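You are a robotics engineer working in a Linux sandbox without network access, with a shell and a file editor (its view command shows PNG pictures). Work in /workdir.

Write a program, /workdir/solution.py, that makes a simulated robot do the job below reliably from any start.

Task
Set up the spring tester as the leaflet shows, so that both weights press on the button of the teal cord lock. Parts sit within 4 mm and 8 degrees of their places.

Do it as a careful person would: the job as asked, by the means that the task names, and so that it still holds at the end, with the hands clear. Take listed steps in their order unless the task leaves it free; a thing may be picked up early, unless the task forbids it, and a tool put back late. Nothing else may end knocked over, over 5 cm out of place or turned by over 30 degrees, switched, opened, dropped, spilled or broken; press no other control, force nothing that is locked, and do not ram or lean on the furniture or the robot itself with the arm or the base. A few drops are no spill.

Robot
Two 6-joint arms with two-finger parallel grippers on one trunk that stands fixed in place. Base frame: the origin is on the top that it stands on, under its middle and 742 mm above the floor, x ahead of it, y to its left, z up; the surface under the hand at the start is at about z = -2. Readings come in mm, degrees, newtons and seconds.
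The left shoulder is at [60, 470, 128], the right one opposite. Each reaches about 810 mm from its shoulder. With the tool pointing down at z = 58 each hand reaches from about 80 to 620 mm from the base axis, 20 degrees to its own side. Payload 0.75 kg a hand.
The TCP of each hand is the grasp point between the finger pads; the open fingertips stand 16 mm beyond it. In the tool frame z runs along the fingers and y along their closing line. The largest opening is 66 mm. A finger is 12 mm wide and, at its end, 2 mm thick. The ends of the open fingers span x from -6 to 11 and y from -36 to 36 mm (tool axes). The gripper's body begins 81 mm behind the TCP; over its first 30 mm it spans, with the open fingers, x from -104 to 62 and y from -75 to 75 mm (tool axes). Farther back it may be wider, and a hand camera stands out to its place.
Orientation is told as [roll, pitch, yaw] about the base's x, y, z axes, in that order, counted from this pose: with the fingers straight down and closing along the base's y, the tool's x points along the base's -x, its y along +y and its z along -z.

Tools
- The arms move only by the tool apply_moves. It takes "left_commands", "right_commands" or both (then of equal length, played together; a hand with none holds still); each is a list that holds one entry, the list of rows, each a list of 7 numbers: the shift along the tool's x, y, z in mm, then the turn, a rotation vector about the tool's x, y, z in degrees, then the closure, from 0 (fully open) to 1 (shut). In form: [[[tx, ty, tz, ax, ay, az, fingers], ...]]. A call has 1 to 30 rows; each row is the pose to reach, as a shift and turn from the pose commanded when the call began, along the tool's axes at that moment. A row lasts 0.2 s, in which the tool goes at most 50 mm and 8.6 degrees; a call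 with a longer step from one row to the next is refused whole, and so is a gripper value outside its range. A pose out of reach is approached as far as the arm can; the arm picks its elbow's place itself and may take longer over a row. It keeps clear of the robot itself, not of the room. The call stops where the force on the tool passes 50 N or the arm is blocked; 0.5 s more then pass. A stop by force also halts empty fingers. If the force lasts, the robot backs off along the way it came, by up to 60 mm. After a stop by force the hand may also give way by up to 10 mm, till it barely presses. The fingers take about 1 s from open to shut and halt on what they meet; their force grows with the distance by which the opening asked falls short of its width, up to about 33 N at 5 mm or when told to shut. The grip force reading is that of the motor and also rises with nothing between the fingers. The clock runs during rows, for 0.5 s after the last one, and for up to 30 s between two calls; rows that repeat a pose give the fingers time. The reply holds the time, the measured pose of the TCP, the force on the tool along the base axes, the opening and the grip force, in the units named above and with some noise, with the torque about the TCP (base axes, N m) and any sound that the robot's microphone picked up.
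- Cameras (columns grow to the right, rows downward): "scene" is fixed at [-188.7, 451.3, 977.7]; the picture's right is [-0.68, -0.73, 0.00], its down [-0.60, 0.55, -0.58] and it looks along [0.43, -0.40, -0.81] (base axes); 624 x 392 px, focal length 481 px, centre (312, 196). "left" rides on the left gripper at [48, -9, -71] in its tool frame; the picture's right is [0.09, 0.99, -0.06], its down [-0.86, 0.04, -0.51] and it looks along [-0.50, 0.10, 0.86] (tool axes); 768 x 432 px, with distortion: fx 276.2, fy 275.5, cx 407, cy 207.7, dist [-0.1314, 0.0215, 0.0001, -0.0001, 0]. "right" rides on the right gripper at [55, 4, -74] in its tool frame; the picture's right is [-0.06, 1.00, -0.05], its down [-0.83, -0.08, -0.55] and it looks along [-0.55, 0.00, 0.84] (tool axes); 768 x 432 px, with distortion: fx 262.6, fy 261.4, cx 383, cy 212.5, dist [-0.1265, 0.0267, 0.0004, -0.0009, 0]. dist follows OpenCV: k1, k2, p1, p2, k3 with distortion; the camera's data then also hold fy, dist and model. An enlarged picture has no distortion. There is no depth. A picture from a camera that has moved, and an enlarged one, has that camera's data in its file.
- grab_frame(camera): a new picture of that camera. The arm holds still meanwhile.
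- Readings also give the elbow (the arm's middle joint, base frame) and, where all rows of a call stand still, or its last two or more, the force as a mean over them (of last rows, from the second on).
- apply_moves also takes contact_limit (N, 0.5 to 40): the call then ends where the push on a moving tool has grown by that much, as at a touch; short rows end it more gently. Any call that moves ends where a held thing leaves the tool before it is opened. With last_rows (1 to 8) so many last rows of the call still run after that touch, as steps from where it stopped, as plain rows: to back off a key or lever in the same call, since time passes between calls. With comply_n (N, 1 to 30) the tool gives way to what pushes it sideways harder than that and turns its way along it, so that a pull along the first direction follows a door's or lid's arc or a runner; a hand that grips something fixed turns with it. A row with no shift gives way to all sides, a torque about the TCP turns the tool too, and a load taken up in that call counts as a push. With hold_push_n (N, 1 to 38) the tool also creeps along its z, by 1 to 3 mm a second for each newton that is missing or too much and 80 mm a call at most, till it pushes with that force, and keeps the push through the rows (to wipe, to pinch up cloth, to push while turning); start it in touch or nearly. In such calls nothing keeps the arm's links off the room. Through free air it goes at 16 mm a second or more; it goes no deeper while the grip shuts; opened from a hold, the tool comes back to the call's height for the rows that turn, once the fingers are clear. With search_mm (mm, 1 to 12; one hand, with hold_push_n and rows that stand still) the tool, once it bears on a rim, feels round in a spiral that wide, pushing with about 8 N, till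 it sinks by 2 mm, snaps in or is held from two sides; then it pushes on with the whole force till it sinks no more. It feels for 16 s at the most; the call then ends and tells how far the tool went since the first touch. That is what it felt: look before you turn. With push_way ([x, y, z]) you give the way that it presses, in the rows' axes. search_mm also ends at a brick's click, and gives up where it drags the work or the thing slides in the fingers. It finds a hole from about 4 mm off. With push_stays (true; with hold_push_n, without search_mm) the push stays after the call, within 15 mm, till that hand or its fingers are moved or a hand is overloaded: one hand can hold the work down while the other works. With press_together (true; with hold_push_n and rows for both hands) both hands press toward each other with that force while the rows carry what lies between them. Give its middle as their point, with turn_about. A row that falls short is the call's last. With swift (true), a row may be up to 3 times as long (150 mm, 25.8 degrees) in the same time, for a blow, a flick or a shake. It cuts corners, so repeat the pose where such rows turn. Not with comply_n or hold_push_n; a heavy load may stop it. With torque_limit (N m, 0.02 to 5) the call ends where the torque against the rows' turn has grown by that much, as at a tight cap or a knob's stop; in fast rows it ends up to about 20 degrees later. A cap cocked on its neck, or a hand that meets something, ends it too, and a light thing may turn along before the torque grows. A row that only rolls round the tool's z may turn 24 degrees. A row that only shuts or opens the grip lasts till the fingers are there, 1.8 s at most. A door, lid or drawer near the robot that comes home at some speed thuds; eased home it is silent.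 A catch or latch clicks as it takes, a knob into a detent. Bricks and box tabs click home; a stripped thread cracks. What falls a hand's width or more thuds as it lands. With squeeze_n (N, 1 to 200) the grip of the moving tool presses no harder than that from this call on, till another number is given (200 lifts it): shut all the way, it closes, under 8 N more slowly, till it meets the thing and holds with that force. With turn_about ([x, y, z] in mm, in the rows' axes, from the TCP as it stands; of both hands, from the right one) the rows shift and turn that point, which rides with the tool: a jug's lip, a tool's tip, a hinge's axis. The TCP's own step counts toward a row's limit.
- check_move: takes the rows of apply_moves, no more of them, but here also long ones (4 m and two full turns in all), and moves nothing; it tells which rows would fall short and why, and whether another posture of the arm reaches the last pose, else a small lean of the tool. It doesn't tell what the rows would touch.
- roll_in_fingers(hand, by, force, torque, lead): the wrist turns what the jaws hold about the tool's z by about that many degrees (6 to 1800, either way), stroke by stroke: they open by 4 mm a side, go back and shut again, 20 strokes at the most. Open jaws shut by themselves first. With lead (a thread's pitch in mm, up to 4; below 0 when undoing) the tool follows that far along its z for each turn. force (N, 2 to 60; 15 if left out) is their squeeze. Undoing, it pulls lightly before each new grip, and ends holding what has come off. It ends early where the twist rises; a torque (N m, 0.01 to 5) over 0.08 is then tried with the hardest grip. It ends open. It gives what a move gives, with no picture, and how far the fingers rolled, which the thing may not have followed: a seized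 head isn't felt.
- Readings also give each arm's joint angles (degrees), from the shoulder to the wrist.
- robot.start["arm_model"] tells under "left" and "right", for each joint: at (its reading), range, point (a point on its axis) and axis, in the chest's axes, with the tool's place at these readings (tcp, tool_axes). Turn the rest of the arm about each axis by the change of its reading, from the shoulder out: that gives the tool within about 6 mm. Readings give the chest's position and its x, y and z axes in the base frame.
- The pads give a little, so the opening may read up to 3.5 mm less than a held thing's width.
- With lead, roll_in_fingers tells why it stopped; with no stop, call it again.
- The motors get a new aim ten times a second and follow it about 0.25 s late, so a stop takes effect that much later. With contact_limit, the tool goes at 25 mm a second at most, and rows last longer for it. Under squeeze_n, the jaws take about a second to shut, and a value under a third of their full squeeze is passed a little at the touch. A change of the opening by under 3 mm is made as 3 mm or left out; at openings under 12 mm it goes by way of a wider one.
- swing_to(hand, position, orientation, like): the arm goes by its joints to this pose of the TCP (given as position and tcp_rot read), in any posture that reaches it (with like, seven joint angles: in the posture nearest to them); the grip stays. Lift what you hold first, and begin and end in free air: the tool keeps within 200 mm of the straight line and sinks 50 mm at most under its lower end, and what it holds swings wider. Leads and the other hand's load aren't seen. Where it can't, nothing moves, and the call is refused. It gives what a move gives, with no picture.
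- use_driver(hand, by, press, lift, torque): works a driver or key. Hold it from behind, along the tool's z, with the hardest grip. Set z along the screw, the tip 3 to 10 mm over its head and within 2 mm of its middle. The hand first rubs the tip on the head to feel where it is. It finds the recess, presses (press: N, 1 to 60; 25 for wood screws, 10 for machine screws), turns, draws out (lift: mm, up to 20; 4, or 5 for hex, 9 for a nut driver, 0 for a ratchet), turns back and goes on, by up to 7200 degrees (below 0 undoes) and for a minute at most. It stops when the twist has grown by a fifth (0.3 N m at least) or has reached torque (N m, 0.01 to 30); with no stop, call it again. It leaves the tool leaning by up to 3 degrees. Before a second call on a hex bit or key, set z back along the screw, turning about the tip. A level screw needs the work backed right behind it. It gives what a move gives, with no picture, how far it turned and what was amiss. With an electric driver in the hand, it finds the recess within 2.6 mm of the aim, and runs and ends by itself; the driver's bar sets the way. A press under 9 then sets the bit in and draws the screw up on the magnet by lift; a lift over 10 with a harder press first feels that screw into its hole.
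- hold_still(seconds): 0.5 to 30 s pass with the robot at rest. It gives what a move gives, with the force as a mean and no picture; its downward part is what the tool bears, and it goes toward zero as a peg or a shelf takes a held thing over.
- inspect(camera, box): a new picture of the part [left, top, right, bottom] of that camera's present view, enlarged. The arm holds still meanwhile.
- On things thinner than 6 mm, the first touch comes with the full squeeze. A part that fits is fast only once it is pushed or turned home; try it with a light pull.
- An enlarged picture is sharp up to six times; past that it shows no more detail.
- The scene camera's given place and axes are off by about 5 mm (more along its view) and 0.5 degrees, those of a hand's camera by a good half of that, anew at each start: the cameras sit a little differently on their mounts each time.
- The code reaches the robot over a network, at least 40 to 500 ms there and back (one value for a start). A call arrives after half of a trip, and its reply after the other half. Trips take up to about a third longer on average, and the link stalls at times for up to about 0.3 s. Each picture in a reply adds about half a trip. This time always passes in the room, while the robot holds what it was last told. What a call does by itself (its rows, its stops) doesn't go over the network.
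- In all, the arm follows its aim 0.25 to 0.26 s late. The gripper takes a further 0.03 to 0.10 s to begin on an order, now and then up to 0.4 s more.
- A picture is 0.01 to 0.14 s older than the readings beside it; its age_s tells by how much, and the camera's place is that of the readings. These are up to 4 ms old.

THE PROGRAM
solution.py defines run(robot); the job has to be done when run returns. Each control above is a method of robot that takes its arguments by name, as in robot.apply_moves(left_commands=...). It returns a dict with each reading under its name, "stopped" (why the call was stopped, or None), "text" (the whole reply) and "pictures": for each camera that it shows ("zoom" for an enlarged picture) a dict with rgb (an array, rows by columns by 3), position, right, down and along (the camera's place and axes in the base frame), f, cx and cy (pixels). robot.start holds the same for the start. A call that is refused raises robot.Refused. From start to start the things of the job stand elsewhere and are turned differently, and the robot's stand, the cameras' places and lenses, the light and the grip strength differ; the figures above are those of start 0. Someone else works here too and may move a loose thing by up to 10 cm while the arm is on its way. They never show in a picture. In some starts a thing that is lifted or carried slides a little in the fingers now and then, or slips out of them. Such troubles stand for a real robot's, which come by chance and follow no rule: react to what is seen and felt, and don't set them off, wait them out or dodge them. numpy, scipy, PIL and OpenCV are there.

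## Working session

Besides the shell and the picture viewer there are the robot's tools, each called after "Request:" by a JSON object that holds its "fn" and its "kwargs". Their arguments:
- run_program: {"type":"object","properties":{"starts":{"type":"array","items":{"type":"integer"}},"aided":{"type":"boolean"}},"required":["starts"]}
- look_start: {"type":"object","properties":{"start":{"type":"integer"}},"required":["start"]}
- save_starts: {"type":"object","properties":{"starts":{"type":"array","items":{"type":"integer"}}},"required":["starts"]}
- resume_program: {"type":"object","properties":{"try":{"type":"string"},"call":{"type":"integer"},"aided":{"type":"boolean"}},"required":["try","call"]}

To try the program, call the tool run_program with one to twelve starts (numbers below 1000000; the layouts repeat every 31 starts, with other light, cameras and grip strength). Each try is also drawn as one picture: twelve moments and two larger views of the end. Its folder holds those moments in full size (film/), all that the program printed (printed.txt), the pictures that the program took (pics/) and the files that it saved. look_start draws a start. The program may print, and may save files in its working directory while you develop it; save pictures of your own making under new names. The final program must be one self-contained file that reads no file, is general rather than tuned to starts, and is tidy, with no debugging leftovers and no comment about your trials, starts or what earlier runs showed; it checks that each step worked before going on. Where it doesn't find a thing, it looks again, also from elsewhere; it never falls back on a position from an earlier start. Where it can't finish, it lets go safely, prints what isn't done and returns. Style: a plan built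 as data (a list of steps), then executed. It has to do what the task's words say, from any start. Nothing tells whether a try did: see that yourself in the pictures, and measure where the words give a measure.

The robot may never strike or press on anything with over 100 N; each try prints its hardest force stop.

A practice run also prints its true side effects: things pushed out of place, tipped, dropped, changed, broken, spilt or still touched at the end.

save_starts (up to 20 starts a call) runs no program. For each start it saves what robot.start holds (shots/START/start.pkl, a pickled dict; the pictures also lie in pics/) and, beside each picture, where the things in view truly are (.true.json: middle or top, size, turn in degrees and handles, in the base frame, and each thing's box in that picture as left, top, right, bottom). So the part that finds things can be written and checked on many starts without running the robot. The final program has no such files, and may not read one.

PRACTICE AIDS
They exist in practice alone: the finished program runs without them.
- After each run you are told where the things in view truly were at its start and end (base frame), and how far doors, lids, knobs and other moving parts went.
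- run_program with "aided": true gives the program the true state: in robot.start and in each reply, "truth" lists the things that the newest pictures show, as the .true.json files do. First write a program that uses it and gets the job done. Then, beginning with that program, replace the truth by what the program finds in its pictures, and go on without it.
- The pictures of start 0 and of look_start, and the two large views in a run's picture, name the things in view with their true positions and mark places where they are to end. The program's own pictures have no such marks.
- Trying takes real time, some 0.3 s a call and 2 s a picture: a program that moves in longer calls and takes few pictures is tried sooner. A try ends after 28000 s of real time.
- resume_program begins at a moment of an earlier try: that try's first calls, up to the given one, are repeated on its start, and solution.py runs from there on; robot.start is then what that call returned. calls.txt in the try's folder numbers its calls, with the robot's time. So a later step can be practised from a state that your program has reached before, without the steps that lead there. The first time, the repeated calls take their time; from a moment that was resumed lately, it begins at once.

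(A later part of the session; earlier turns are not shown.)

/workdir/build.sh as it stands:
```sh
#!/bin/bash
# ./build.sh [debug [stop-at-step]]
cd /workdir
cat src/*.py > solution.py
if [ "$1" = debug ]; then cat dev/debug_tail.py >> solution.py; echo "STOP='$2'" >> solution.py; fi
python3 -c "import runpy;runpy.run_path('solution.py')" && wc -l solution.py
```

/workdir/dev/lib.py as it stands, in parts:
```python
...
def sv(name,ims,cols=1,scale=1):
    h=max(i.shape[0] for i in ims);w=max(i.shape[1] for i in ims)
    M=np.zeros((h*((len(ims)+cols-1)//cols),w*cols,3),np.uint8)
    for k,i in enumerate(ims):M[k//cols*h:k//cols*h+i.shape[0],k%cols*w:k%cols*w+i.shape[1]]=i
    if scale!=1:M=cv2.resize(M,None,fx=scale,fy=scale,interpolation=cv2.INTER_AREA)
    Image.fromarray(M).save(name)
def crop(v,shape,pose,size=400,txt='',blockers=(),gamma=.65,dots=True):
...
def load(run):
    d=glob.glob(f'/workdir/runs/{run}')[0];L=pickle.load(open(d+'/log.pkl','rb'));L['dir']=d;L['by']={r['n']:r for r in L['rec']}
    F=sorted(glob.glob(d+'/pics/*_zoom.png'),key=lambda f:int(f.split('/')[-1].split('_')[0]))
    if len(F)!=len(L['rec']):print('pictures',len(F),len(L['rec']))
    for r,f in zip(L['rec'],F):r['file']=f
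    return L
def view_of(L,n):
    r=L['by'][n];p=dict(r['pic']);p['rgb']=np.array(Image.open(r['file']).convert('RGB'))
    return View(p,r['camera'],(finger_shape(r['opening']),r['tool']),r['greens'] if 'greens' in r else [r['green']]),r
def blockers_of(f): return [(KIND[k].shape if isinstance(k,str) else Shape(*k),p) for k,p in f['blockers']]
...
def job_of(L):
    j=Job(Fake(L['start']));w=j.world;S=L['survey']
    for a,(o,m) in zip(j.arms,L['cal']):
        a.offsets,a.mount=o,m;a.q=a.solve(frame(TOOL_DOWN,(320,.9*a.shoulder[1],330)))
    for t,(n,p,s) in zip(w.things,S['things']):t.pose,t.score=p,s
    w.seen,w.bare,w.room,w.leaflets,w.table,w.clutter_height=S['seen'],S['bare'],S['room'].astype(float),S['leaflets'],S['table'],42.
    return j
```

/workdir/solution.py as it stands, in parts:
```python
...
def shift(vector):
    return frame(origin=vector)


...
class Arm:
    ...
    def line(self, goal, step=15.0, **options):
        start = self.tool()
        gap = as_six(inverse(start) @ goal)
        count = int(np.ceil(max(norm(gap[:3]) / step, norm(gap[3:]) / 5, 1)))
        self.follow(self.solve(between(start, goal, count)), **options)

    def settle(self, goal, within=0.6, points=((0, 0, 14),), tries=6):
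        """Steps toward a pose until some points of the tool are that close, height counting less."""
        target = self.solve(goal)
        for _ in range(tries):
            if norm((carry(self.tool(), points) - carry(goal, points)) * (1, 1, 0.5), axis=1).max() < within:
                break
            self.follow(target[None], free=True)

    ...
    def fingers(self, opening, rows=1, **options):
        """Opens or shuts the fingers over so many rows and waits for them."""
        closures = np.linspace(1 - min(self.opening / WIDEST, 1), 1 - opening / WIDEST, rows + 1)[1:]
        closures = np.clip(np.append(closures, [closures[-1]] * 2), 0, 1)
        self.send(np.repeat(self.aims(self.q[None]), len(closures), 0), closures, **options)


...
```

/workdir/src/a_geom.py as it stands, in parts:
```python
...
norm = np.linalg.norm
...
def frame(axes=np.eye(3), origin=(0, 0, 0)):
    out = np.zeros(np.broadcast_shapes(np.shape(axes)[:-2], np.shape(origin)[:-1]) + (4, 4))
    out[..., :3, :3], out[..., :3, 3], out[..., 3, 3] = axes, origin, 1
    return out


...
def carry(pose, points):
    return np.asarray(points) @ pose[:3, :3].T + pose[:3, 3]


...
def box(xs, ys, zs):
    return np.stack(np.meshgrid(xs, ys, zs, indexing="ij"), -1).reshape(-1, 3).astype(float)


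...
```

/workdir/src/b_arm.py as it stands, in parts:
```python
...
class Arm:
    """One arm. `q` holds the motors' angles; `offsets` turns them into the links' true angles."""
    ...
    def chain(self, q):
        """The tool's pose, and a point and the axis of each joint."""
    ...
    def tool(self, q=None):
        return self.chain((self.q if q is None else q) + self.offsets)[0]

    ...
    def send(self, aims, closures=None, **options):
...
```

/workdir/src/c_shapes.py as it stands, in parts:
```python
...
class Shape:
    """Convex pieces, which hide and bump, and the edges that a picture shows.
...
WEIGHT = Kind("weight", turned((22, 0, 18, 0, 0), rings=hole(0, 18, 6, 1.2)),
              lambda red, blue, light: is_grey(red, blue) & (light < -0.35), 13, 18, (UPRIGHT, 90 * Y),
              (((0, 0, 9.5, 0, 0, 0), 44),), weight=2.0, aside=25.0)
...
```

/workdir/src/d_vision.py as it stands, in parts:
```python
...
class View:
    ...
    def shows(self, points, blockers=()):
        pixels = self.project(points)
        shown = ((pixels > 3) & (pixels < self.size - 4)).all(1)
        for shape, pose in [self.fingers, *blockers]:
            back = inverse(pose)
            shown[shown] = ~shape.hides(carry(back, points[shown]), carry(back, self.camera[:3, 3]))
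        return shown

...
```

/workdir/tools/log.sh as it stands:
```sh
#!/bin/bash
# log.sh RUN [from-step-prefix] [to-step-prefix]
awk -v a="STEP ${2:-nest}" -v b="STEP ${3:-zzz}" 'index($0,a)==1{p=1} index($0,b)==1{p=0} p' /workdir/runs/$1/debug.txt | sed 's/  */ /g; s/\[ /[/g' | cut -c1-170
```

```bash
cd /workdir && tools/log.sh 019_start32 "first weight" | grep -v "examine.* -\?0\.[0-3]\| line \|settle\| go " | cut -c1-140 | head -36; echo; tools/log.sh 019_start66 "push rod" | grep -v "examine.* -\?0\.[0-3][0-9]* at\| line \|settle" | cut -c1-150 | sed -n 8,48p
```

```text
STEP first weight onto the rod call 952 t 1806.0 cpu 444
 plan weight left 0.6 lean 7.0 [-47. -37. 56. 4. 62. -5.] None 0.4 s
 plan weight right 2.2 lean -16.0 [46. -37. 57. 14. 80. 43.] None 0.4 s
 sight 957 weight True 0.69 [-2.34 0.06 2.48 0.49 -0.85 -0.13] at [445.8 79.4 4.4] z[0. 0. 1.] err [-0.2 0.4 0.4]
 plan weight left 0.2 lean 7.0 [-48. -38. 57. 5. 62. -6.] None 0.4 s
 plan weight right 2.3 lean 22.0 [53. -57. 93. -2. 31. 11.] None 0.4 s
 grip 966 4 0.57 [-2.07 -0.37 -0.11 -0.31 -0.58 0.03] 43.2 at [447.3 76.9 38. ] z[-0.01 0.01 1. ] err [0.3 -0.1 0. ]
 FAULT weight 11 13 [251. 58. 167.]
 TROUBLE 967 injected drop
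 SEEK weight
 examine 1109 weight 0.41 at [527.6 5.9 21.1] z[0.05 1. 0. ] err [170.6 92.9 17.1]
 plan weight right 2.2 lean -17.0 [47. -36. 55. 13. 82. 38.] None 0.4 s
 plan weight right 2.6 lean -16.0 [48. -35. 53. 11. 84. 31.] None 0.4 s
 sight 1141 weight True 0.86 [-2.28 -4.5 2.71 0.24 -0.17 -0.18] at [356.4 -90.9 2.9] z[0.03 -0.01 1. ] err [-0.6 -3.9 -1.1]
 SEEK weight
 plan weight right 2.3 lean -14.0 [56. -38. 58. -8. 79. -49.] None 0.4 s
 plan weight right 2.7 lean -14.0 [57. -40. 62. -10. 75. -59.] None 0.4 s
 sight 1251 weight True 0.64 [-2.79 -3.12 1.43 0.02 -0.18 -0.02] at [356.2 -89.7 1.7] z[0.02 -0.01 1. ] err [-0.8 -2.7 -2.3]
 SEEK weight
 plan weight right 2.2 lean 21.0 [52. -56. 93. -2. 32. 10.] None 0.4 s
 plan weight right 2.8 lean 22.0 [53. -57. 93. -2. 31. 11.] None 0.4 s
 sight 1358 weight True 0.67 [-3. -3.03 2.73 -0.06 0.01 0.04] at [356.3 -90.9 2.5] z[0.03 0.01 1. ] err [-0.7 -3.9 -1.5]
 SEEK weight
 examine 1423 weight 0.43 at [723.4 -145.7 15.7] z[0.42 -0.91 0. ] err [366.4 -58.7 11.7]
 plan weight right 2.3 lean -14.0 [57. -39. 60. -9. 77. -54.] None 0.4 s
 plan weight right 2.7 lean -15.0 [54. -34. 50. -2. 87. -21.] None 0.4 s
 sight 1468 weight True 0.65 [-2.34 -2.83 0.79 -0.09 0.04 0.06] at [356.1 -89.5 1.2] z[0.03 -0. 1. ] err [-0.9 -2.5 -2.8]
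 SEEK weight
 plan weight right 2.2 lean 21.0 [52. -56. 92. -2. 32. 10.] None 0.4 s
 plan weight right 2.8 lean -14.0 [57. -40. 62. -10. 75. -59.] None 0.4 s
 sight 1576 weight True 0.64 [-3.2 -2.48 2.8 0.14 0.21 -0.17] at [356.5 -90.6 2.6] z[0.03 0.01 1. ] err [-0.5 -3.6 -1.4]
 SEEK weight
 plan weight right 2.3 lean -14.0 [56. -37. 57. -8. 80. -46.] None 0.4 s
 plan weight right 2.7 lean -15.0 [56. -37. 57. -8. 80. -46.] None 0.4 s
 sight 1687 weight True 0.63 [-2.33 -3.45 2.06 -0.28 -0.23 0.17] at [356.3 -89.8 1.9] z[0.02 0. 1. ] err [-0.7 -2.8 -2.1]
 SEEK weight

 FAULT push rod 10 17 [233. -35. 188.]
 TROUBLE 695 injected drop
 SEEK push rod
 go 699 left [232. 32. 265.] [-66. -59. 45. -6. 98. 55.] off [0.1 0.4 0. ]
 examine 703 push rod 0.59 at [254.3 -37. 10.5] z[0.53 -0.79 -0.32] err [0.3 -1. -0.5]
 plan push rod right 22.4 lean 64.0 [40. -44. 97. 81. 64. -140.] None 7.0 s
 go 707 left [320. 423. 330.] [-11. -94. 75. 2. 108. -8.] off [1.6 0.2 0.1]
 go 710 right [269. -60. 65.] [40. -51. 97. 78. 66. -132.] off [-0.2 -0.7 -1.2]
 sight 713 push rod True 0.82 [0.7 -1.42 -0.02 -0.03 -0.02 -0.18] at [255. -38.4 10.5] z[0.52 -0.79 -0.32] err [1. -2.4 -0.5]
 plan push rod right 23.8 lean 64.0 [40. -44. 98. 81. 64. -140.] None 6.9 s
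 grip 720 4 0.66 [0.02 -1.14 0.23 1.1 0.69 1.05] 9.8 at [256.7 -36.6 61.3] z[0.5 -0.81 -0.31] err [0.7 -1.6 0.3]
 go 722 right [169. -60. 148.] [57. -55. 72. 41. 93. 59.] off [0.6 -0.4 0. ]
 sight 724 base False 0.23 [0.76 -0.9 1.96 -0.04 0.31 -1.07] at [156.9 -59.4 1.9] z[-0. -0. 1.] err [-0.1 -2.4 1.9]
 SEEK base
 go 725 right [95. -96. 260.] [89. -79. 74. -7. 90. 59.] off [0.6 -0.2 0.4]
 go 728 right [170. -96. 260.] [77. -78. 72. -6. 88. 48.] off [-0.6 -0.1 0.1]
 go 731 right [245. -96. 260.] [66. -73. 66. -4. 89. 36.] off [0. -0.3 0. ]
 go 735 right [95. -196. 260.] [88. -98. 93. -7. 89. 59.] off [-0.1 -0.5 0.6]
 examine 738 base 0.7 at [155.6 -57.3 -1.1] z[-0. -0. 1.] err [-1.4 -0.3 -1.1]
 go 739 right [169. -59. 147.] [57. -55. 72. 41. 93. 59.] off [0.1 0. -0.6]
 sight 741 base False 0.19 [0.92 -2.27 -0.33 -0.01 -0.06 -1.18] at [157.1 -59.7 2.6] z[-0. -0. 1.] err [0.1 -2.7 2.6]
 SEEK base
 go 742 right [95. -96. 260.] [89. -79. 74. -7. 89. 59.] off [-1.2 -0.3 -0. ]
 go 745 right [170. -96. 260.] [77. -78. 72. -6. 88. 47.] off [0.2 -0.5 -0.4]
 go 748 right [245. -96. 260.] [66. -73. 66. -4. 89. 36.] off [-0.2 -0.1 0.7]
 go 752 right [95. -196. 260.] [88. -98. 93. -7. 89. 59.] off [-0.3 -0.1 0.2]
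 examine 755 base 0.7 at [155.6 -57.2 -0.8] z[-0. -0. 1.] err [-1.4 -0.2 -0.8]
 go 756 right [168. -55. 148.] [60. -48. 61. 37. 104. 52.] off [0.1 0.3 -0.5]
 sight 758 base False 0.2 [1.02 -1.08 -0.45 -0.24 -0.05 -0.18] at [156.7 -58.4 -1.2] z[-0.01 0. 1. ] err [-0.3 -1.4 -1.2]
 SEEK base
 go 759 right [255. -147. 276.] [56. -69. 57. 7. 110. 28.] off [-0.1 0.2 1.7]
 examine 763 base 0.77 at [155.6 -57.5 -0. ] z[0. -0. 1.] err [-1.4 -0.5 -0. ]
 TROUBLE 763 the base is not where it is seen from afar
 go 764 right [169. -59. 148.] [57. -55. 72. 41. 93. 59.] off [0.9 -0.3 -1.3]
 sight 766 base False 0.22 [1.65 -2.38 2.39 -0.2 -0.13 -0.97] at [157.3 -59.9 2.4] z[-0. -0. 1.] err [0.3 -2.9 2.4]
 SEEK base
 go 767 right [95. -96. 260.] [89. -79. 74. -7. 90. 59.] off [-1.8 -0.9 -2.1]
 examine 770 base 0.72 at [155.9 -58.1 -0.7] z[-0. -0. 1.] err [-1.1 -1.1 -0.7]
 go 771 right [169. -60. 148.] [57. -55. 72. 41. 93. 59.] off [0.3 0.1 -1.5]
 sight 773 base False 0.22 [1.21 -0.98 1.47 0.06 0.33 -0.78] at [156.9 -59. 0.8] z[0. -0. 1.] err [-0.1 -2. 0.8]
 SEEK base
```

```bash
cd /workdir && tools/log.sh 019_start32 "first weight" | grep "examine" | sed -n 1,24p | cut -c1-120; cat > /tmp/a.py <<'E'
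exec(open('/workdir/dev/lib.py').read())
L=load('019_start32');ims=[]
P=frame(origin=(283,50,8))
for n in sorted(L['by']):
    r=L['by'][n]
    if 967<n<1140 and not r['wide'] and r['fits'] and norm(r['fits'][0]['start'][:2,3]-(283,50))<25:
        v,r=view_of(L,n);f=max(r['fits'],key=lambda f:f['score'])
        ims.append(crop(v,WEIGHT.shape,f['pose'],300,f"{n} {f['score']:.2f}",blockers_of(f)))
sv('/workdir/v/a.png',ims[:8],4)
E
python3 /tmp/a.py
```

```text
 examine 974 weight 0.21 at [230.8 79.8 70.3] z[0.01 0.01 1. ] err [-52.2 29.8 53.3]
 examine 975 weight 0.02 at [253.5 67. 24. ] z[0.01 0.02 1. ] err [-29.5 17. 7. ]
 examine 976 weight 0.11 at [526.7 -51.1 3. ] z[0. 0.02 1. ] err [169.7 35.9 -1. ]
 examine 977 weight 0.0 at [255. -120. 3.7] z[0. 0. 1.] err [-102. -33. -0.3]
 examine 978 weight 0.0 at [411. 150. 3.7] z[0. 0. 1.] err [128. 100. -13.3]
 examine 982 weight 0.2 at [231.1 80.6 70.2] z[0. 0.01 1. ] err [-51.9 30.6 53.2]
 examine 983 weight 0.16 at [605.4 60.5 18.5] z[-0.9 0.42 -0.09] err [248.4 147.5 14.5]
 examine 984 weight 0.0 at [33. -204. 3.7] z[0. 0. 1.] err [-324. -117. -0.3]
 examine 985 weight 0.17 at [281.6 41.9 0.8] z[0.01 -0.01 1. ] err [-1.4 -8.1 -16.2]
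 examine 986 weight 0.0 at [105. -42. 3.7] z[0. 0. 1.] err [-178. -92. -13.3]
 examine 990 weight 0.2 at [234.2 80.9 72.9] z[0.07 0.03 1. ] err [-48.8 30.9 55.9]
 examine 991 weight 0.26 at [289.5 47.9 12.7] z[-0.03 0.05 1. ] err [6.5 -2.1 -4.3]
 examine 992 weight 0.0 at [255. -138. 3.7] z[0. 0. 1.] err [-102. -51. -0.3]
 examine 993 weight 0.0 at [102. 129. 3.7] z[0. 0. 1.] err [-181. 79. -13.3]
 examine 994 weight 0.0 at [300. -333. 3.7] z[0. 0. 1.] err [-57. -246. -0.3]
 examine 998 weight 0.0 at [273. -210. 3.7] z[0. 0. 1.] err [-84. -123. -0.3]
 examine 999 weight 0.16 at [104.7 -375. 12.5] z[0. -0.01 1. ] err [-252.3 -288. 8.5]
 examine 1000 weight 0.0 at [402. -354. 3.7] z[0. 0. 1.] err [45. -267. -0.3]
 examine 1001 weight 0.17 at [39.3 -4.3 9.4] z[-0.01 0.02 1. ] err [-243.7 -54.3 -7.6]
 examine 1005 weight 0.36 at [234.3 89.8 79.8] z[0.01 -0.02 1. ] err [-48.7 39.8 62.8]
 examine 1006 weight 0.47 at [545.9 272.7 19.8] z[0.09 1. -0.01] err [262.9 222.7 2.8]
 examine 1007 weight 0.24 at [282.3 51.9 16.7] z[-0.33 -0.94 -0.09] err [-0.7 1.9 -0.3]
 examine 1008 weight 0.0 at [108. -108. 3.7] z[0. 0. 1.] err [-175. -158. -13.3]
 examine 1009 weight 0.0 at [489. 60. 3.7] z[0. 0. 1.] err [132. 147. -0.3]
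```

View /workdir/v/a.png

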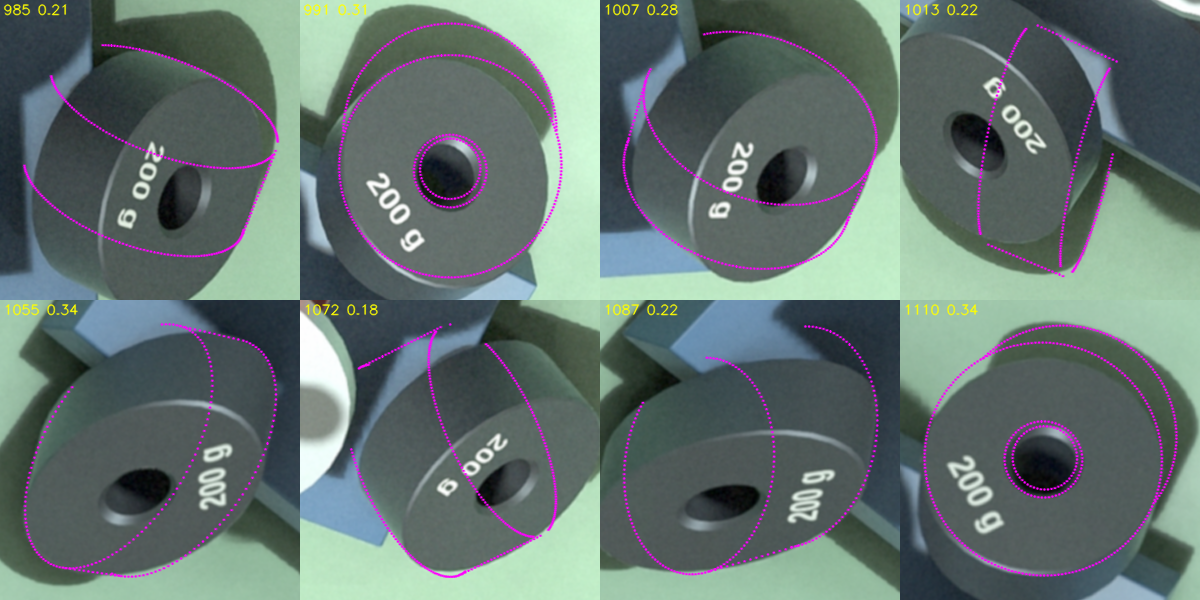

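```bash
cd /workdir && cat tools/verdict.py; python3 tools/verdict.py 016 017 018 | cut -c1-170 | head -50
```

```text
# last true places seen in an aided debug run -> does the tester stand right?
import sys,glob,pickle,numpy as np
for pat in sys.argv[1:]:
  for d in sorted(glob.glob(f'/workdir/runs/{pat}*'),key=lambda d:int(d.split('start')[1])):
    L=pickle.load(open(d+'/log.pkl','rb'));t=L['rec'][-1]['truth'] or []
    b=[x for x in t if x['name']=='tester base']
    if not b:print(d.split('/')[-1],'no base');continue
    b=np.array(b[0]['centre'])
    print(d.split('/')[-1],*[f"{x['name'].split()[-1]} {np.hypot(*(x['centre']-b)[:2]):.0f}/{(x['centre']-b)[2]:.0f}"+(f" ={x['now']}" if 'now' in x else '') for x in t if np.hypot(*(x['centre']-b)[:2])<70 and 'base' not in x['name']])
016_start4 nest 0/11 lock 0/19 post 42/29 post 41/29 bridge 1/56 rod 2/78 weight 2/100 weight 2/82 button 0/29 =1.3
016_start8 nest 0/11 lock 0/18 post 42/29 post 42/29 bridge 1/56 rod 1/77 weight 1/82 weight 2/100
016_start9 nest 0/11 lock 0/18 post 42/29 post 42/29 bridge 1/56 rod 1/77 weight 1/100 weight 1/82 button 0/29 =1.3
016_start10 nest 1/11 lock 1/18 post 42/29 post 42/29 bridge 1/56 rod 1/78 weight 2/83 button 1/30 =-0.0
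016_start12 nest 0/11 lock 0/18 post 43/29 post 42/29 bridge 1/56 rod 1/77 weight 2/100 weight 1/82 button 0/28 =1.3
016_start13 nest 0/11 lock 0/18 post 41/29 post 43/29 bridge 1/56 rod 1/77 weight 2/100 weight 2/82
016_start14 nest 0/11 post 42/29 post 43/29 bridge 1/56 rod 1/77 weight 0/82 weight 1/100
016_start15 nest 1/11 lock 1/18 post 42/29 post 42/29 bridge 1/56 rod 1/77 weight 2/100 weight 1/82 button 1/28 =1.3
016_start16 nest 1/11 lock 1/19 post 41/29 post 43/29 bridge 1/56 rod 1/78 weight 2/82 weight 2/100 button 1/29 =1.2
016_start17 nest 1/11 lock 0/19 post 42/29 post 42/29 bridge 0/56 rod 1/77 weight 1/82 weight 1/100 button 0/29 =1.4
016_start18 nest 0/11 lock 1/18 post 42/29 post 42/29 bridge 0/56 rod 1/77 weight 1/82 weight 2/100 button 1/29 =1.2
016_start19 nest 0/11 lock 1/19 post 42/29 post 42/29 bridge 0/56 rod 1/78 weight 1/101 weight 1/82 button 0/29 =1.3
017_start10 nest 0/11 lock 0/18 post 41/29 post 42/29 bridge 0/56 rod 1/77 weight 1/100 weight 1/82 button 0/28 =1.3
017_start31 nest 1/11 lock 1/19 post 42/29 post 42/29 bridge 1/56 rod 1/78 weight 2/100 weight 2/82 button 1/29 =1.3Traceback (most recent call last):
  File "/workdir/tools/verdict.py", line 5, in <module>
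    L=pickle.load(open(d+'/log.pkl','rb'));t=L['rec'][-1]['truth'] or []
                                             ~~~~~~~~^^^^
IndexError: list index out of range
```

```bash
cd /workdir && sed -i "s/t=L\['rec'\]\[-1\]\['truth'\] or \[\]/t=(L['rec'] or [{'truth':0}])[-1]['truth'] or []/" tools/verdict.py; python3 tools/verdict.py 017 018 | sed 's/nest.*bridge/bridge/' | cut -c1-100 | head -50
```

```text
017_start10 bridge 0/56 rod 1/77 weight 1/100 weight 1/82 button 0/28 =1.3
017_start31 bridge 1/56 rod 1/78 weight 2/100 weight 2/82 button 1/29 =1.3
017_start32 no base
017_start33 bridge 0/56 button 0/30 =-0.0
017_start34 bridge 0/56 rod 1/78 weight 1/82 weight 1/100 button 0/29 =1.4
017_start35 bridge 1/56 rod 1/78 weight 2/100 weight 2/82 button 0/29 =1.4
017_start36 bridge 1/56 rod 1/77 weight 1/82 weight 2/100 button 0/29 =1.2
017_start37 bridge 1/56 rod 1/78 weight 1/100 weight 2/82 button 1/29 =1.3
017_start38 bridge 1/56 rod 1/78 weight 3/100 weight 3/82 button 1/29 =1.3
017_start39 bridge 1/56 rod 1/77 weight 1/82 weight 2/100 button 0/28 =1.2
017_start40 bridge 0/56 rod 0/77 weight 1/100 weight 1/82 button 1/28 =1.3
017_start42 bridge 0/56 rod 1/78 weight 2/101 weight 1/82 button 0/29 =1.3
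018_start11 bridge 1/56 rod 1/78 weight 2/101 weight 1/82 button 0/29 =1.2
018_start32 bridge 0/56 rod 0/78 weight 1/100 weight 0/82 button 0/29 =1.4
018_start33 bridge 0/56 rod 1/77 weight 2/82 weight 2/100 button 1/28 =1.3
018_start41 bridge 1/56 rod 1/77 weight 2/100 weight 3/82 button 1/28 =1.3
018_start43 bridge 1/56 rod 1/77 weight 2/100 weight 2/82 button 0/28 =1.3
018_start44 bridge 1/56 rod 0/77 weight 0/100 weight 0/82 button 1/28 =1.2
018_start45 bridge 1/56 rod 1/77 weight 2/82 weight 1/100 button 1/29 =1.4
018_start46 bridge 1/56 rod 1/77 weight 2/100 weight 2/81 button 0/28 =1.3
018_start47 bridge 1/56 rod 1/78 weight 2/82 weight 2/100 button 1/29 =1.2
018_start48 bridge 0/56 rod 1/77 weight 1/82 weight 1/100 button 1/29 =1.3
018_start49 bridge 1/56 rod 1/77 weight 1/82 weight 2/100 button 0/29 =1.2
018_start50 bridge 1/56 rod 1/78 weight 2/100 weight 2/82 button 0/29 =1.3
```

```bash
cd /workdir && tools/log.sh 019_start62 "first weight" | grep -v "examine.* -\?0\.[0-3][0-9]* at\| line \|settle\| go " | cut -c1-150 | head -44; cat > /tmp/a.py <<'E'
exec(open('/workdir/dev/lib.py').read())
L=load('019_start62');ims=[]
S=Shape([box((-60,60),(-60,60),(0,130))]);P=frame(origin=(85,132,0))
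ns=[n for n in sorted(L['by']) if L['by'][n]['wide']][-24:]
for n in ns:
    v,r=view_of(L,n)
    if v.shows(carry(P,S.corners*(.5,.5,1))).all():ims.append(crop(v,S,P,330,str(n),dots=False))
sv('/workdir/v/a.png',ims[:6],3)
E
python3 /tmp/a.py
```

```text
STEP first weight onto the rod call 717 t 1382.7 cpu 399
 plan weight left 0.6 lean 6.0 [-73. -41. 63. 0. 62. -18.] None 0.4 s
 plan weight right 3.7 lean -21.0 [73. -57. 93. 0. 75. -0.] None 0.3 s
 sight 721 weight True 0.72 [-0.53 -0.02 2.29 -0.1 0.31 0.22] at [214.7 -34.6 7.1] z[0.01 -0.03 1. ] err [-1.3 -0.6 0.1]
 plan weight left 0.2 lean 6.0 [-73. -41. 63. 0. 62. -18.] None 0.4 s
 plan weight left 3.4 lean 21.0 [-82. -30. 44. 2. 54. -12.] None 0.3 s
 grip 729 4 0.62 [-0.31 -1.38 -0.37 -0.11 -0.09 0.01] 42.9 at [212.8 -36.3 37.9] z[0.01 -0.02 1. ] err [-2.2 -0.3 -0.1]
 FAULT weight 6 13 [159. 8. 159.]
 TROUBLE 730 injected drop
 SEEK weight
 examine 737 weight 0.5 at [82.5 132.8 73.7] z[-0.08 0. 1. ] err [-124.5 159.8 66.7]
 examine 738 weight 0.8 at [206.1 -27.9 5.7] z[-0.01 -0.02 1. ] err [-0.9 -0.9 -1.3]
 examine 753 weight 0.83 at [155.2 -152. 6. ] z[-0.02 -0.02 1. ] err [-0.8 -1. -1. ]
 plan weight left 0.7 lean 6.0 [-71. -41. 63. -8. 66. 63.] None 0.4 s
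 plan weight left 3.4 lean 21.0 [-80. -30. 45. -5. 54. 8.] None 0.4 s
 sight 759 weight True 0.75 [-1.66 1.03 1.55 0.22 -0.65 -0.21] at [204.4 -26.8 7.2] z[-0.02 -0.02 1. ] err [-2.6 0.2 0.2]
 plan weight left 0.4 lean 6.0 [-71. -42. 63. -7. 66. 62.] None 0.5 s
 plan weight left 3.2 lean 21.0 [-80. -30. 45. -5. 54. 8.] None 0.4 s
 grip 770 4 0.64 [-0.11 -0.59 -0.33 -0.22 0.06 0.03] 43.6 at [204.1 -27.8 38.8] z[-0.03 -0.02 1. ] err [-1.9 0.2 0.8]
 sight 773 push rod True 0.8 [-0.14 -0.21 0.44 -0.17 -0.44 -0. ] at [82.6 132.9 87.6] z[-0.02 -0. 1. ] err [-2.4 -0.1 1.6]
 grip 774 4 0.64 [0.03 0.02 -0.07 -0.14 -0.01 0.02] 43.6 at [59.1 121.1 157.1] z[-0.01 -0.01 1. ] err [-2.9 0.1 0.1]
 grip 778 4 0.64 [-0.01 -0.04 0.04 -0.1 -0.07 0.01] 43.6 at [80.4 132.3 147.5] z[-0.02 -0. 1. ] err [-2.6 0.3 0.5]
 sight 798 push rod True 0.7 [0.58 0.75 0.38 -1.49 1.17 -0.01] at [83.1 133.6 88. ] z[-0. 0.02 1. ] err [-1.9 0.6 2. ]
 sight 799 weight True 0.72 [-0.58 0.34 -1.75 0.13 -0.68 0.02] at [82.6 134.1 90.7] z[-0.02 0.02 1. ] err [-2.4 0.1 -0.3]
STEP second weight onto the rod call 799 t 1495.3 cpu 411
 plan weight right 3.6 lean -21.0 [70. -57. 94. 4. 74. 10.] None 0.3 s
 sight 805 weight True 0.78 [2.24 1.55 -0.84 0.12 0.05 0.08] at [157.5 -150.5 5.1] z[-0.02 -0.02 1. ] err [1.5 0.5 -1.9]
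 plan weight right 3.3 lean -21.0 [70. -57. 93. 4. 74. 10.] None 0.3 s
 grip 818 4 0.77 [1.03 0.07 -0.94 -0.51 1.42 -0.2 ] 43.6 at [158.4 -148.8 37.3] z[-0. -0.01 1. ] err [0.4 0.2 -0.7]
 FAULT weight 35 39 [91. 100. 178.]
 TROUBLE 820 injected drop
 SEEK weight
 examine 829 weight 0.76 at [86.5 8.8 5.4] z[0. 0.02 1. ] err [-0.5 0.8 -1.6]
 plan weight left 1.4 lean -7.0 [-83. -47. 74. -9. 66. -53.] None 0.3 s
 sight 837 weight True 0.79 [-1.77 -0.9 1.28 0.77 -0.06 0. ] at [84.7 7.9 6.7] z[-0. 0. 1.] err [-2.3 -0.1 -0.3]
 sight 838 base True 0.68 [-0.44 -0.19 -0.07 0.7 -0.16 0.22] at [83. 132.6 7.4] z[-0. -0.01 1. ] err [-2. 0.6 0.4]
 plan weight left 1.2 lean -7.0 [-83. -47. 73. -9. 68. -54.] None 0.3 s
 grip 851 4 0.72 [-0.19 -0.03 -0.02 -0.09 0.02 -0.01] 43.3 at [84.8 8. 36.9] z[-0. 0. 1.] err [-2.2 0. -1.1]
 sight 854 push rod True 0.59 [-2.4 -1.18 -2.04 -0.6 0.19 -0. ] at [80.2 131.4 82.9] z[-0. 0.02 1. ] err [-3.8 -0.6 -3.1]
 grip 855 4 0.66 [-0.18 -0.03 -0.17 -0.47 1.55 -0.05] 43.3 at [93.8 111.7 158.3] z[-0. -0.02 1. ] err [-2.2 -0.3 0.3]
 grip 859 4 0.61 [0.03 -0.06 0.01 -0.26 -0.23 -0.03] 43.3 at [80.7 133.6 142.8] z[-0.01 0.02 1. ] err [-2.3 -0.4 -0.2]
 sight 873 push rod False 0.13 [-0.74 -2.33 2.44 2.55 -0.85 0.01] at [79.2 129.6 88.2] z[-0.02 -0.03 1. ] err [-17.8 -9.4 5.2]
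 sight 874 weight False 0.11 [1.64 1.82 -2.18 -1.78 -0.75 0.05] at [82.1 132.9 100.3] z[-0.02 0.05 1. ] err [-16.9 -7.1 13.3]
 plan weight left 0.4 lean 1.0 [-86. -79. 101. -2. 67. -27.] None 0.5 s
```

View /workdir/v/a.png

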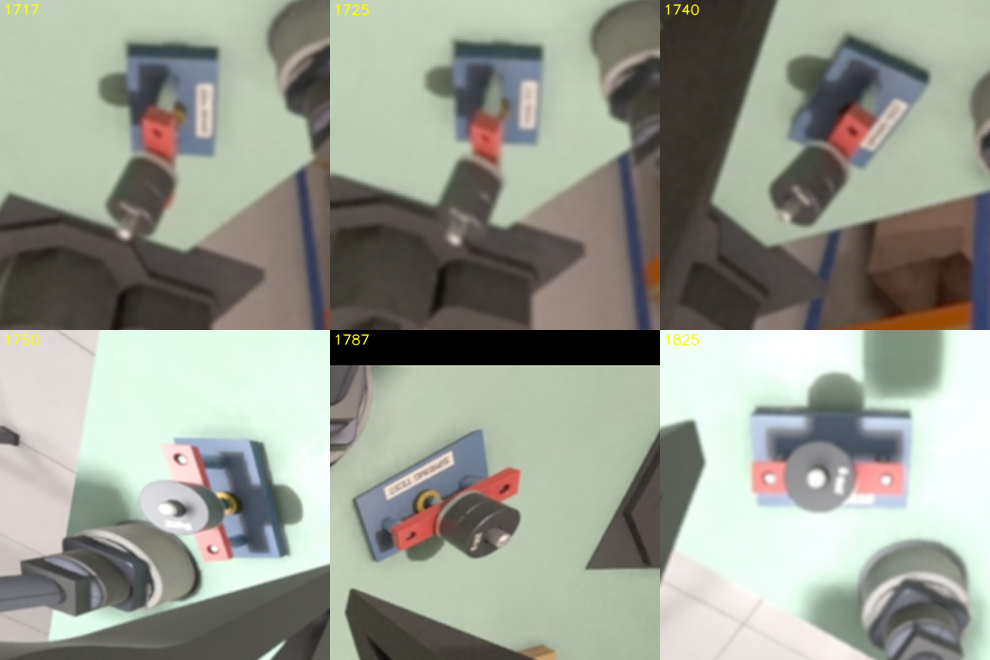

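```bash
cd /workdir && awk '/sight 854/,/sight 874/' runs/019_start62/debug.txt | cut -c1-150; cat > /tmp/a.py <<'E'
exec(open('/workdir/dev/lib.py').read())
L=load('019_start62');j=job_of(L)
for n in (716,798,799,838,854,859,873):
    if n not in L['by']:continue
    t=L['by'][n]['truth']
    print(n,*[f"{x['name'].split()[-1]} {(np.array(x['centre'])-(85,132,7)).astype(int)}" for x in t if np.hypot(*(np.array(x['centre'])[:2]-(85,132)))<70 and x['name'].split()[-1] not in('nest','base')])
for m in L['mot']:
    if 859<=m['n']<=872:
        a=j.arms[m['side']=='right'];print(m['n'],len(m['aims']),a.tool(m['q1'])[:3,3],a.tool(m['q1'])[:3,1],m['f'])
E
python3 /tmp/a.py
```

```text
   sight 854 push rod True 0.59 [-2.4  -1.18 -2.04 -0.6   0.19 -0.  ] at [ 80.2 131.4  82.9] z[-0.    0.02  1.  ] err [-3.8 -0.6 -3.1]
   grip 855 4 0.66 [-0.18 -0.03 -0.17 -0.47  1.55 -0.05] 43.3 at [ 93.8 111.7 158.3] z[-0.   -0.02  1.  ] err [-2.2 -0.3  0.3]
   line 856 [-0.95 -0.67  0.15] [1.0, -5.8, -1.6]
   line 857 [0.8  1.   0.44] [-0.5, 0.5, -3.0]
   grip 859 4 0.61 [ 0.03 -0.06  0.01 -0.26 -0.23 -0.03] 43.3 at [ 80.7 133.6 142.8] z[-0.01  0.02  1.  ] err [-2.3 -0.4 -0.2]
   settle 1 [-0.19  0.36 -0.18] [-0.01 -0.02  0.04]
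   line 861 [-0.2   0.9  -0.07] [0.1, 0.9, -4.3]
   line 862 [0.68 0.95 0.22] [0.3, 2.1, -4.3]
   line 863 [ 0.45 -0.02  0.4 ] [-0.6, -1.2, -1.0]
   line 864 [ 0.46  1.2  -0.18] [-0.2, 1.8, -4.2]
   line 865 [0.12 0.77 0.41] [-0.2, 1.0, -3.5]
   line 866 [-0.16  0.38 -0.41] [-0.3, -2.4, -1.7]
   line 867 [-0.    1.48 -0.11] [-0.7, 3.1, -3.6]
   line 868 [0.2  0.12 0.96] [0.8, -0.2, 0.3]
   sight 873 push rod False 0.13 [-0.74 -2.33  2.44  2.55 -0.85  0.01] at [ 79.2 129.6  88.2] z[-0.02 -0.03  1.  ] err [-17.8  -9.4   5.2]
   sight 874 weight False 0.11 [ 1.64  1.82 -2.18 -1.78 -0.75  0.05] at [ 82.1 132.9 100.3] z[-0.02  0.05  1.  ] err [-16.9  -7.1  13.3]
716 lock [ 0  0 19] post [-19  37  29] post [ 20 -37  29] bridge [ 0  1 56] rod [ 0  1 79] button [ 0  0 31]
798 lock [ 0  0 19] post [-19  37  29] post [ 20 -37  29] bridge [ 0  1 56] rod [ 0  1 79] weight [ 0  2 84] button [ 0  0 30]
799 lock [ 0  0 19] post [-19  37  29] post [ 20 -37  29] bridge [ 0  1 56] rod [ 0  1 79] weight [ 0  2 84] button [ 0  0 30]
838 lock [ 0  0 19] post [-19  37  29] post [ 20 -38  29] bridge [ 0 -1 56] rod [-1  0 79] weight [-2  0 84] button [ 0  0 30]
854 lock [ 0  0 19] post [-19  37  29] post [ 20 -38  29] bridge [ 0 -1 56] rod [-1  0 79] weight [ 11 -20 151] weight [-2  0 84] button [ 0  0 30]
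859 lock [ 0  0 19] post [-19  37  29] post [ 20 -38  29] bridge [ 0 -1 56] rod [-1  0 79] weight [ -2   2 136] weight [-2  0 84] button [ 0  0 30]
873 lock [ 0  0 19] post [-17  38  30] post [ 22 -36  30] bridge [ 6  3 58] rod [12  7 76] weight [19 12 97] weight [14  8 80] button [ 0 -1 29]
860 3 [ 82.31 129.37 154.34] [ 0.88  0.47 -0.02] [0.0, -2.8, -1.6]
861 3 [ 82.32 129.86 151.95] [ 0.88  0.47 -0.02] [0.1, 0.9, -4.3]
862 3 [ 83.2  129.87 150.23] [ 0.88  0.47 -0.02] [0.3, 2.1, -4.3]
863 3 [ 82.97 128.86 148.42] [ 0.88  0.47 -0.03] [-0.6, -1.2, -1.0]
864 3 [ 82.99 130.05 145.83] [ 0.88  0.47 -0.02] [-0.2, 1.8, -4.2]
865 4 [ 82.66 129.52 141.43] [ 0.88  0.47 -0.02] [-0.2, 1.0, -3.5]
866 4 [ 82.4  129.   133.61] [ 0.88  0.47 -0.02] [-0.3, -2.4, -1.7]
867 4 [ 82.58 129.96 126.91] [ 0.88  0.47 -0.02] [-0.7, 3.1, -3.6]
868 4 [ 82.81 128.45 120.48] [ 0.88  0.47 -0.03] [0.8, -0.2, 0.3]
869 6 [ 82.9  128.25 120.48] [ 0.88  0.47 -0.03] [0.4, -3.5, -0.1]
870 9 [ 82.39 129.37 150.83] [ 0.88  0.47 -0.03] [-0.2, 2.0, -1.1]
871 5 [ 83.05 129.6  162.56] [ 0.88  0.47 -0.02] [0.2, 0.0, 0.1]
```

```bash
cd /workdir && ./build.sh && python3 - <<'E' >> solution.py
import pickle,numpy as np
L=pickle.load(open('runs/019_start62/log.pkl','rb'))
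M={m['n']:m['aims'].tolist() for m in L['mot'] if 867<=m['n']<=871}
print('M=',M)
print('''
def run(robot):
    a=Arm(robot,'left');a.command=a.chain(np.array(M[867][-1]))[0];a.closure=1.
    def show(n):
        t=robot.grab_frame(camera='left')['truth']
        print(n,a.opening,a.reply['stopped'],*[f"{x['name'].split()[-1]} {(np.array(x['centre'])-(85,132,7)).astype(int)}{x.get('now','')}" for x in t if np.hypot(*(np.array(x['centre'])[:2]-(85,132)))<70 and x['name'].split()[-1] not in('nest','base','lock')])
    show(867)
    for n in (868,869,870,871):
        A=a.chain(np.array(M[n]))[0];c=None
        if n==869:c=np.append(np.linspace(1-a.opening/66,1-54/66,5)[1:],[1-54/66]*2)
        a.send(A,c);show(n)
''')
E
```

```text
1404 solution.py
```

Request:
{"fn": "resume_program", "kwargs": {"try": "019_start62", "call": 867, "aided": true}}

```text
start 62: the program crashed; ended at 1609 s after 0 calls; force stops 0; side effects: tester weight is still touched; tester bridge was dropped, not set down; tester weight was dropped, not set down; tester nest was dropped, not set down; tester post was dropped, not set down; picture: runs/023_start62/film.png
truly, at the start (base frame, mm): tester base middle [85.0, 132.0, 7.0], turned -62.0 degrees; brass nest middle [316.0, 24.0, 6.0], turned -153.0 degrees; cord lock middle [250.0, 152.0, 3.0], turned -35.0 degrees; tester post middle [308.0, 350.0, 40.0], turned -25.0 degrees; tester post middle [354.0, 368.0, 40.0], turned -52.0 degrees; guide bridge middle [384.0, 136.0, 5.0], turned 19.0 degrees; push rod middle [289.0, 318.0, 44.0], turned -3.0 degrees; ring weight middle [156.0, -151.0, 7.0], turned 64.0 degrees; ring weight middle [216.0, -34.0, 7.0], turned -130.0 degrees; leaflet middle [484.0,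 -556.0, 131.0], turned -97.0 degrees; barrel rack middle [220.0, -333.0, 7.0], turned -54.0 degrees; tester rack middle [346.0, 320.0, 9.0], turned -68.0 degrees; large lock barrel middle [197.0, -303.0, 24.0], turned -29.0 degrees; teal lock button middle [241.0, 159.0, 3.0], slid to -0.0 (shut 0.0, open 4.0)
truly, at the end (base frame, mm): tester base middle [85.0, 132.0, 7.0], turned -62.0 degrees; brass nest middle [85.0, 132.0, 18.0], turned 174.0 degrees; cord lock middle [85.0, 132.0, 26.0], turned 55.0 degrees; tester post middle [66.0, 169.0, 36.0], turned -109.0 degrees; tester post middle [105.0, 94.0, 36.0], turned -73.0 degrees; guide bridge middle [85.0, 132.0, 63.0], turned -62.0 degrees; push rod middle [84.0, 133.0, 86.0], turned -51.0 degrees; ring weight middle [82.0, 134.0, 112.0], turned 21.0 degrees; ring weight middle [83.0, 132.0, 91.0], turned -149.0 degrees; teal lock button middle [85.0, 132.0, 37.0], slid to -0.0 (shut 0.0, open 4.0); large lock barrel middle [242.0, -364.0, 24.0], turned -44.0 degrees; leaflet middle [484.0, -556.0, 131.0], turned -97.0 degrees; large lock barrel middle [220.0, -333.0, 24.0], turned -89.0 degrees; tester rack middle [346.0, 321.0, 9.0], turned -68.0 degrees; barrel rack middle [220.0, -333.0, 7.0], turned -54.0 degrees
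truly, parts that move: teal lock button slides from 0 (shut) to 4 (open) mm: -0 at the start, -0 to -0 on the way, -0 at the end
Traceback (most recent call last):
  File "solution.py", line 1408, in run
    a=Arm(robot,'left');a.command=a.chain(np.array(M[867][-1]))[0];a.closure=1.
  File "solution.py", line 123, in __init__
    self.lens = robot.start["pictures"][side]
                ~~~~~~~~~~~~~~~~~~~~~~~^^^^^^
KeyError: 'left'
```

```bash
cd /workdir && python3 - <<'E'
s=open('solution.py').read()
s=s.replace("    a=Arm(robot,'left');a.command","    robot.start['pictures'].update(robot.grab_frame(camera='left')['pictures'])\n    a=Arm(robot,'left');a.command")
open('solution.py','w').write(s)
E
```

```text
(no output)
```

Request:
{"fn": "resume_program", "kwargs": {"try": "019_start62", "call": 867, "aided": true}}

```text
start 62: the program ran to its end; ended at 1617 s after 10 calls; force stops 0; side effects: tester bridge was dropped, not set down; tester weight was dropped, not set down; tester nest was dropped, not set down; tester post was dropped, not set down; picture: runs/024_start62/film.png
truly, at the start (base frame, mm): tester base middle [85.0, 132.0, 7.0], turned -62.0 degrees; brass nest middle [316.0, 24.0, 6.0], turned -153.0 degrees; cord lock middle [250.0, 152.0, 3.0], turned -35.0 degrees; tester post middle [308.0, 350.0, 40.0], turned -25.0 degrees; tester post middle [354.0, 368.0, 40.0], turned -52.0 degrees; guide bridge middle [384.0, 136.0, 5.0], turned 19.0 degrees; push rod middle [289.0, 318.0, 44.0], turned -3.0 degrees; ring weight middle [156.0, -151.0, 7.0], turned 64.0 degrees; ring weight middle [216.0, -34.0, 7.0], turned -130.0 degrees; leaflet middle [484.0, -556.0, 131.0], turned -97.0 degrees; barrel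 rack middle [220.0, -333.0, 7.0], turned -54.0 degrees; tester rack middle [346.0, 320.0, 9.0], turned -68.0 degrees; large lock barrel middle [197.0, -303.0, 24.0], turned -29.0 degrees; teal lock button middle [241.0, 159.0, 3.0], slid to -0.0 (shut 0.0, open 4.0)
truly, at the end (base frame, mm): tester base middle [85.0, 132.0, 7.0], turned -62.0 degrees; brass nest middle [85.0, 132.0, 18.0], turned 174.0 degrees; tester post middle [68.0, 170.0, 37.0], turned -110.0 degrees; tester post middle [107.0, 96.0, 37.0], turned -74.0 degrees; guide bridge middle [92.0, 135.0, 65.0], turned -62.0 degrees; push rod middle [98.0, 139.0, 82.0], turned -52.0 degrees; ring weight middle [106.0, 143.0, 103.0], turned 21.0 degrees; ring weight middle [100.0, 140.0, 86.0], turned -148.0 degrees; large lock barrel middle [242.0, -364.0, 24.0], turned -44.0 degrees; leaflet middle [484.0, -556.0, 131.0], turned -97.0 degrees; large lock barrel middle [220.0, -333.0, 24.0], turned -89.0 degrees; barrel rack middle [220.0, -333.0, 7.0], turned -54.0 degrees; large lock barrel middle [197.0, -303.0, 24.0], turned -29.0 degrees; tester rack middle [346.0, 321.0, 9.0], turned -68.0 degrees; button rack middle [132.0, -665.0, 7.0], turned -102.0 degrees
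truly, parts that move: teal lock button slides from 0 (shut) to 4 (open) mm: -0 at the start, -0 to -0 on the way, -0 at the end
867 43.3 None post [-19  37  29] post [ 20 -38  29] bridge [ 0  0 56] rod [-1  1 79] weight [ -3   2 105] weight [-2  0 84]
868 43.3 None post [-20  36  29] post [ 19 -38  29] bridge [-2 -2 56] rod [-2 -1 76] weight [-3  0 99] weight [-3 -1 81]
869 54.6 None post [-19  37  29] post [ 19 -38  29] bridge [ 0  0 56] rod [ 0  1 77] weight [  2   3 100] weight [ 0  1 82]
870 54.6 None post [-17  38  30] post [ 22 -36  30] bridge [ 7  3 58] rod [13  7 75] weight [21 11 96] weight [15  8 79]
871 54.6 None post [-17  38  30] post [ 22 -36  30] bridge [ 7  3 58] rod [13  7 75] weight [21 11 96] weight [15  8 79]
```

```bash
cd /workdir && python3 - <<'E' > /tmp/head.py
import pickle,numpy as np
L=pickle.load(open('runs/019_start62/log.pkl','rb'))
M={m['n']:m['aims'].tolist() for m in L['mot'] if 867<=m['n']<=868}
print('M=',M);print('OFF=',L['cal'][0][0].tolist())
print('''
U=np.array([.883,.469,0]);V=np.array([-.469,.883,0])
def begin(robot):
    global a,R
    R=robot
    robot.start['pictures'].update(robot.grab_frame(camera='left')['pictures'])
    a=Arm(robot,'left');a.command=a.chain(np.array(M[867][-1]))[0];a.closure=1.;a.offsets=np.array(OFF)
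def state():
    t=R.inspect(camera='left',box=[0,0,768,432])['truth']
    t=sorted([x for x in t if x['name'].split()[-1] in('bridge','rod','weight')],key=lambda x:x['centre'][2])
    return np.array([np.array(x['centre'])-(85,132,7) for x in t])
def show(n):
    s=state();print(n,(s@U).round(1),s[:,2].astype(int),end=' | ');return s
''')
E
./build.sh && cat /tmp/head.py >> solution.py && cat >> solution.py <<'E'
def run(robot):
    begin(robot)
    a.send(a.chain(np.array(M[868]))[0]);T0=shift(2.6*U)@a.tool()
    for d in (0,-1,1,-2,2,-3,3,-4,4,0,0):
        T=shift(d*U)@T0;a.line(T,step=2);a.settle(T,.5);show(d)
        a.fingers(54,rows=4);show('open')
        a.line(shift(35*Z)@T,step=5);s=show('up');print()
        off=s[-1]@U
        a.fingers(66);a.line(shift(35*Z+off*U)@T0);a.line(shift(off*U+(s[-1,2]-100)*Z)@T0,step=5);a.fingers(42,rows=8);a.fingers(0)
E
```

```text
1404 solution.py
```

Request:
{"fn": "resume_program", "kwargs": {"try": "019_start62", "call": 867, "aided": true}}

```text
start 62: the program ran to its end; ended at 1837 s after 164 calls; force stops 0; side effects: tester weight is still touched; tester bridge was dropped, not set down; tester weight was dropped, not set down; tester nest was dropped, not set down; tester post was dropped, not set down; picture: runs/025_start62/film.png
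truly, at the start (base frame, mm): tester base middle [85.0, 132.0, 7.0], turned -62.0 degrees; brass nest middle [316.0, 24.0, 6.0], turned -153.0 degrees; cord lock middle [250.0, 152.0, 3.0], turned -35.0 degrees; tester post middle [308.0, 350.0, 40.0], turned -25.0 degrees; tester post middle [354.0, 368.0, 40.0], turned -52.0 degrees; guide bridge middle [384.0, 136.0, 5.0], turned 19.0 degrees; push rod middle [289.0, 318.0, 44.0], turned -3.0 degrees; ring weight middle [156.0, -151.0, 7.0], turned 64.0 degrees; ring weight middle [216.0, -34.0, 7.0], turned -130.0 degrees; leaflet middle [484.0, -556.0, 131.0], turned -97.0 degrees; barrel rack middle [220.0, -333.0, 7.0], turned -54.0 degrees; tester rack middle [346.0, 320.0, 9.0], turned -68.0 degrees; large lock barrel middle [197.0, -303.0, 24.0], turned -29.0 degrees; teal lock button middle [241.0, 159.0, 3.0], slid to -0.0 (shut 0.0, open 4.0)
truly, at the end (base frame, mm): tester base middle [85.0, 132.0, 7.0], turned -62.0 degrees; brass nest middle [85.0, 132.0, 18.0], turned 174.0 degrees; cord lock middle [156.0, 208.0, 4.0], turned -47.0 degrees; tester post middle [66.0, 169.0, 36.0], turned -119.0 degrees; tester post middle [105.0, 95.0, 36.0], turned -74.0 degrees; guide bridge middle [86.0, 132.0, 63.0], turned -62.0 degrees; push rod middle [86.0, 132.0, 80.0], turned -50.0 degrees; ring weight middle [85.0, 133.0, 102.0], turned 13.0 degrees; ring weight middle [85.0, 132.0, 84.0], turned -148.0 degrees; teal lock button middle [148.0, 200.0, 4.0], slid to -0.0 (shut 0.0, open 4.0); large lock barrel middle [242.0, -364.0, 24.0], turned -44.0 degrees; leaflet middle [484.0, -556.0, 131.0], turned -97.0 degrees; large lock barrel middle [220.0, -333.0, 24.0], turned -89.0 degrees; tester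 rack middle [346.0, 321.0, 9.0], turned -68.0 degrees; barrel rack middle [220.0, -333.0, 7.0], turned -54.0 degrees; large lock barrel middle [197.0, -303.0, 24.0], turned -29.0 degrees
truly, parts that move: teal lock button slides from 0 (shut) to 4 (open) mm: -0 at the start, -0 to -0 on the way, -0 at the end
0 [ 0.   0.  -0.9  0.5] [56 76 81 99] | open [-0.9 -0.4 -0.4  0.9] [ 56  78  82 100] | up [-0.9 -0.4 -0.4  0.9] [ 56  78  82 100] | 
-1 [-0.9  0.1  0.1  0.5] [ 56  78  83 101] | open [1.4 3.2 3.6 5. ] [ 56  77  82 100] | up [ 6.7 13.  15.7 22.4] [58 76 80 97] | 
1 [-4.5 -1.8 -0.4  2.3] [58 75 80 98] | open [-1.8  1.8  4.1  6.8] [58 77 81 99] | up [ 7.2 14.8 17.5 24.2] [58 76 80 96] | 
-2 [-0.9 -1.4 -0.9 -1.4] [56 73 77 97] | open [ 0.  -0.9  0.  -1.4] [56 73 77 95] | up [ 0.  -0.9  0.  -1.4] [56 73 77 95] | 
2 [0.  0.  0.9 0.9] [ 56  73  77 101] | open [ 0.   0.   0.  -0.5] [56 73 77 95] | up [ 0.   0.   0.  -0.5] [56 73 77 95] | 
-3 [-1.4 -2.2 -2.2 -3.1] [ 56  73  77 100] | open [ 0.  -0.9  0.  -0.9] [56 73 77 95] | up [ 0.  -0.9  0.  -0.9] [56 73 77 95] | 
3 [1.4 2.2 2.7 3.1] [ 56  73  77 100] | open [0.  0.  0.  0.5] [56 73 77 95] | up [0.  0.  0.  0.5] [56 73 77 95] | 
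-4 [-1.4 -2.7 -2.7 -3.2] [56 73 77 99] | open [ 0.  -0.5  0.  -1.4] [56 73 77 95] | up [ 0.  -0.5  0.  -1.4] [56 73 77 95] | 
4 [1.8 2.6 2.6 4. ] [ 56  73  77 100] | open [0.4 0.4 0.4 1.3] [56 73 77 95] | up [0.4 0.4 0.4 1.3] [56 73 77 95] | 
0 [ 0.4  0.4 -0.5 -0.1] [ 56  73  77 100] | open [ 0.4  0.4 -0.5 -0.5] [56 73 77 95] | up [ 0.4  0.4 -0.5 -0.5] [56 73 77 95] | 
0 [0.9 0.9 0.  0. ] [ 56  73  77 101] | open [0.9 0.9 0.  0. ] [56 73 77 95] | up [0.9 0.9 0.  0. ] [56 73 77 95] |
```

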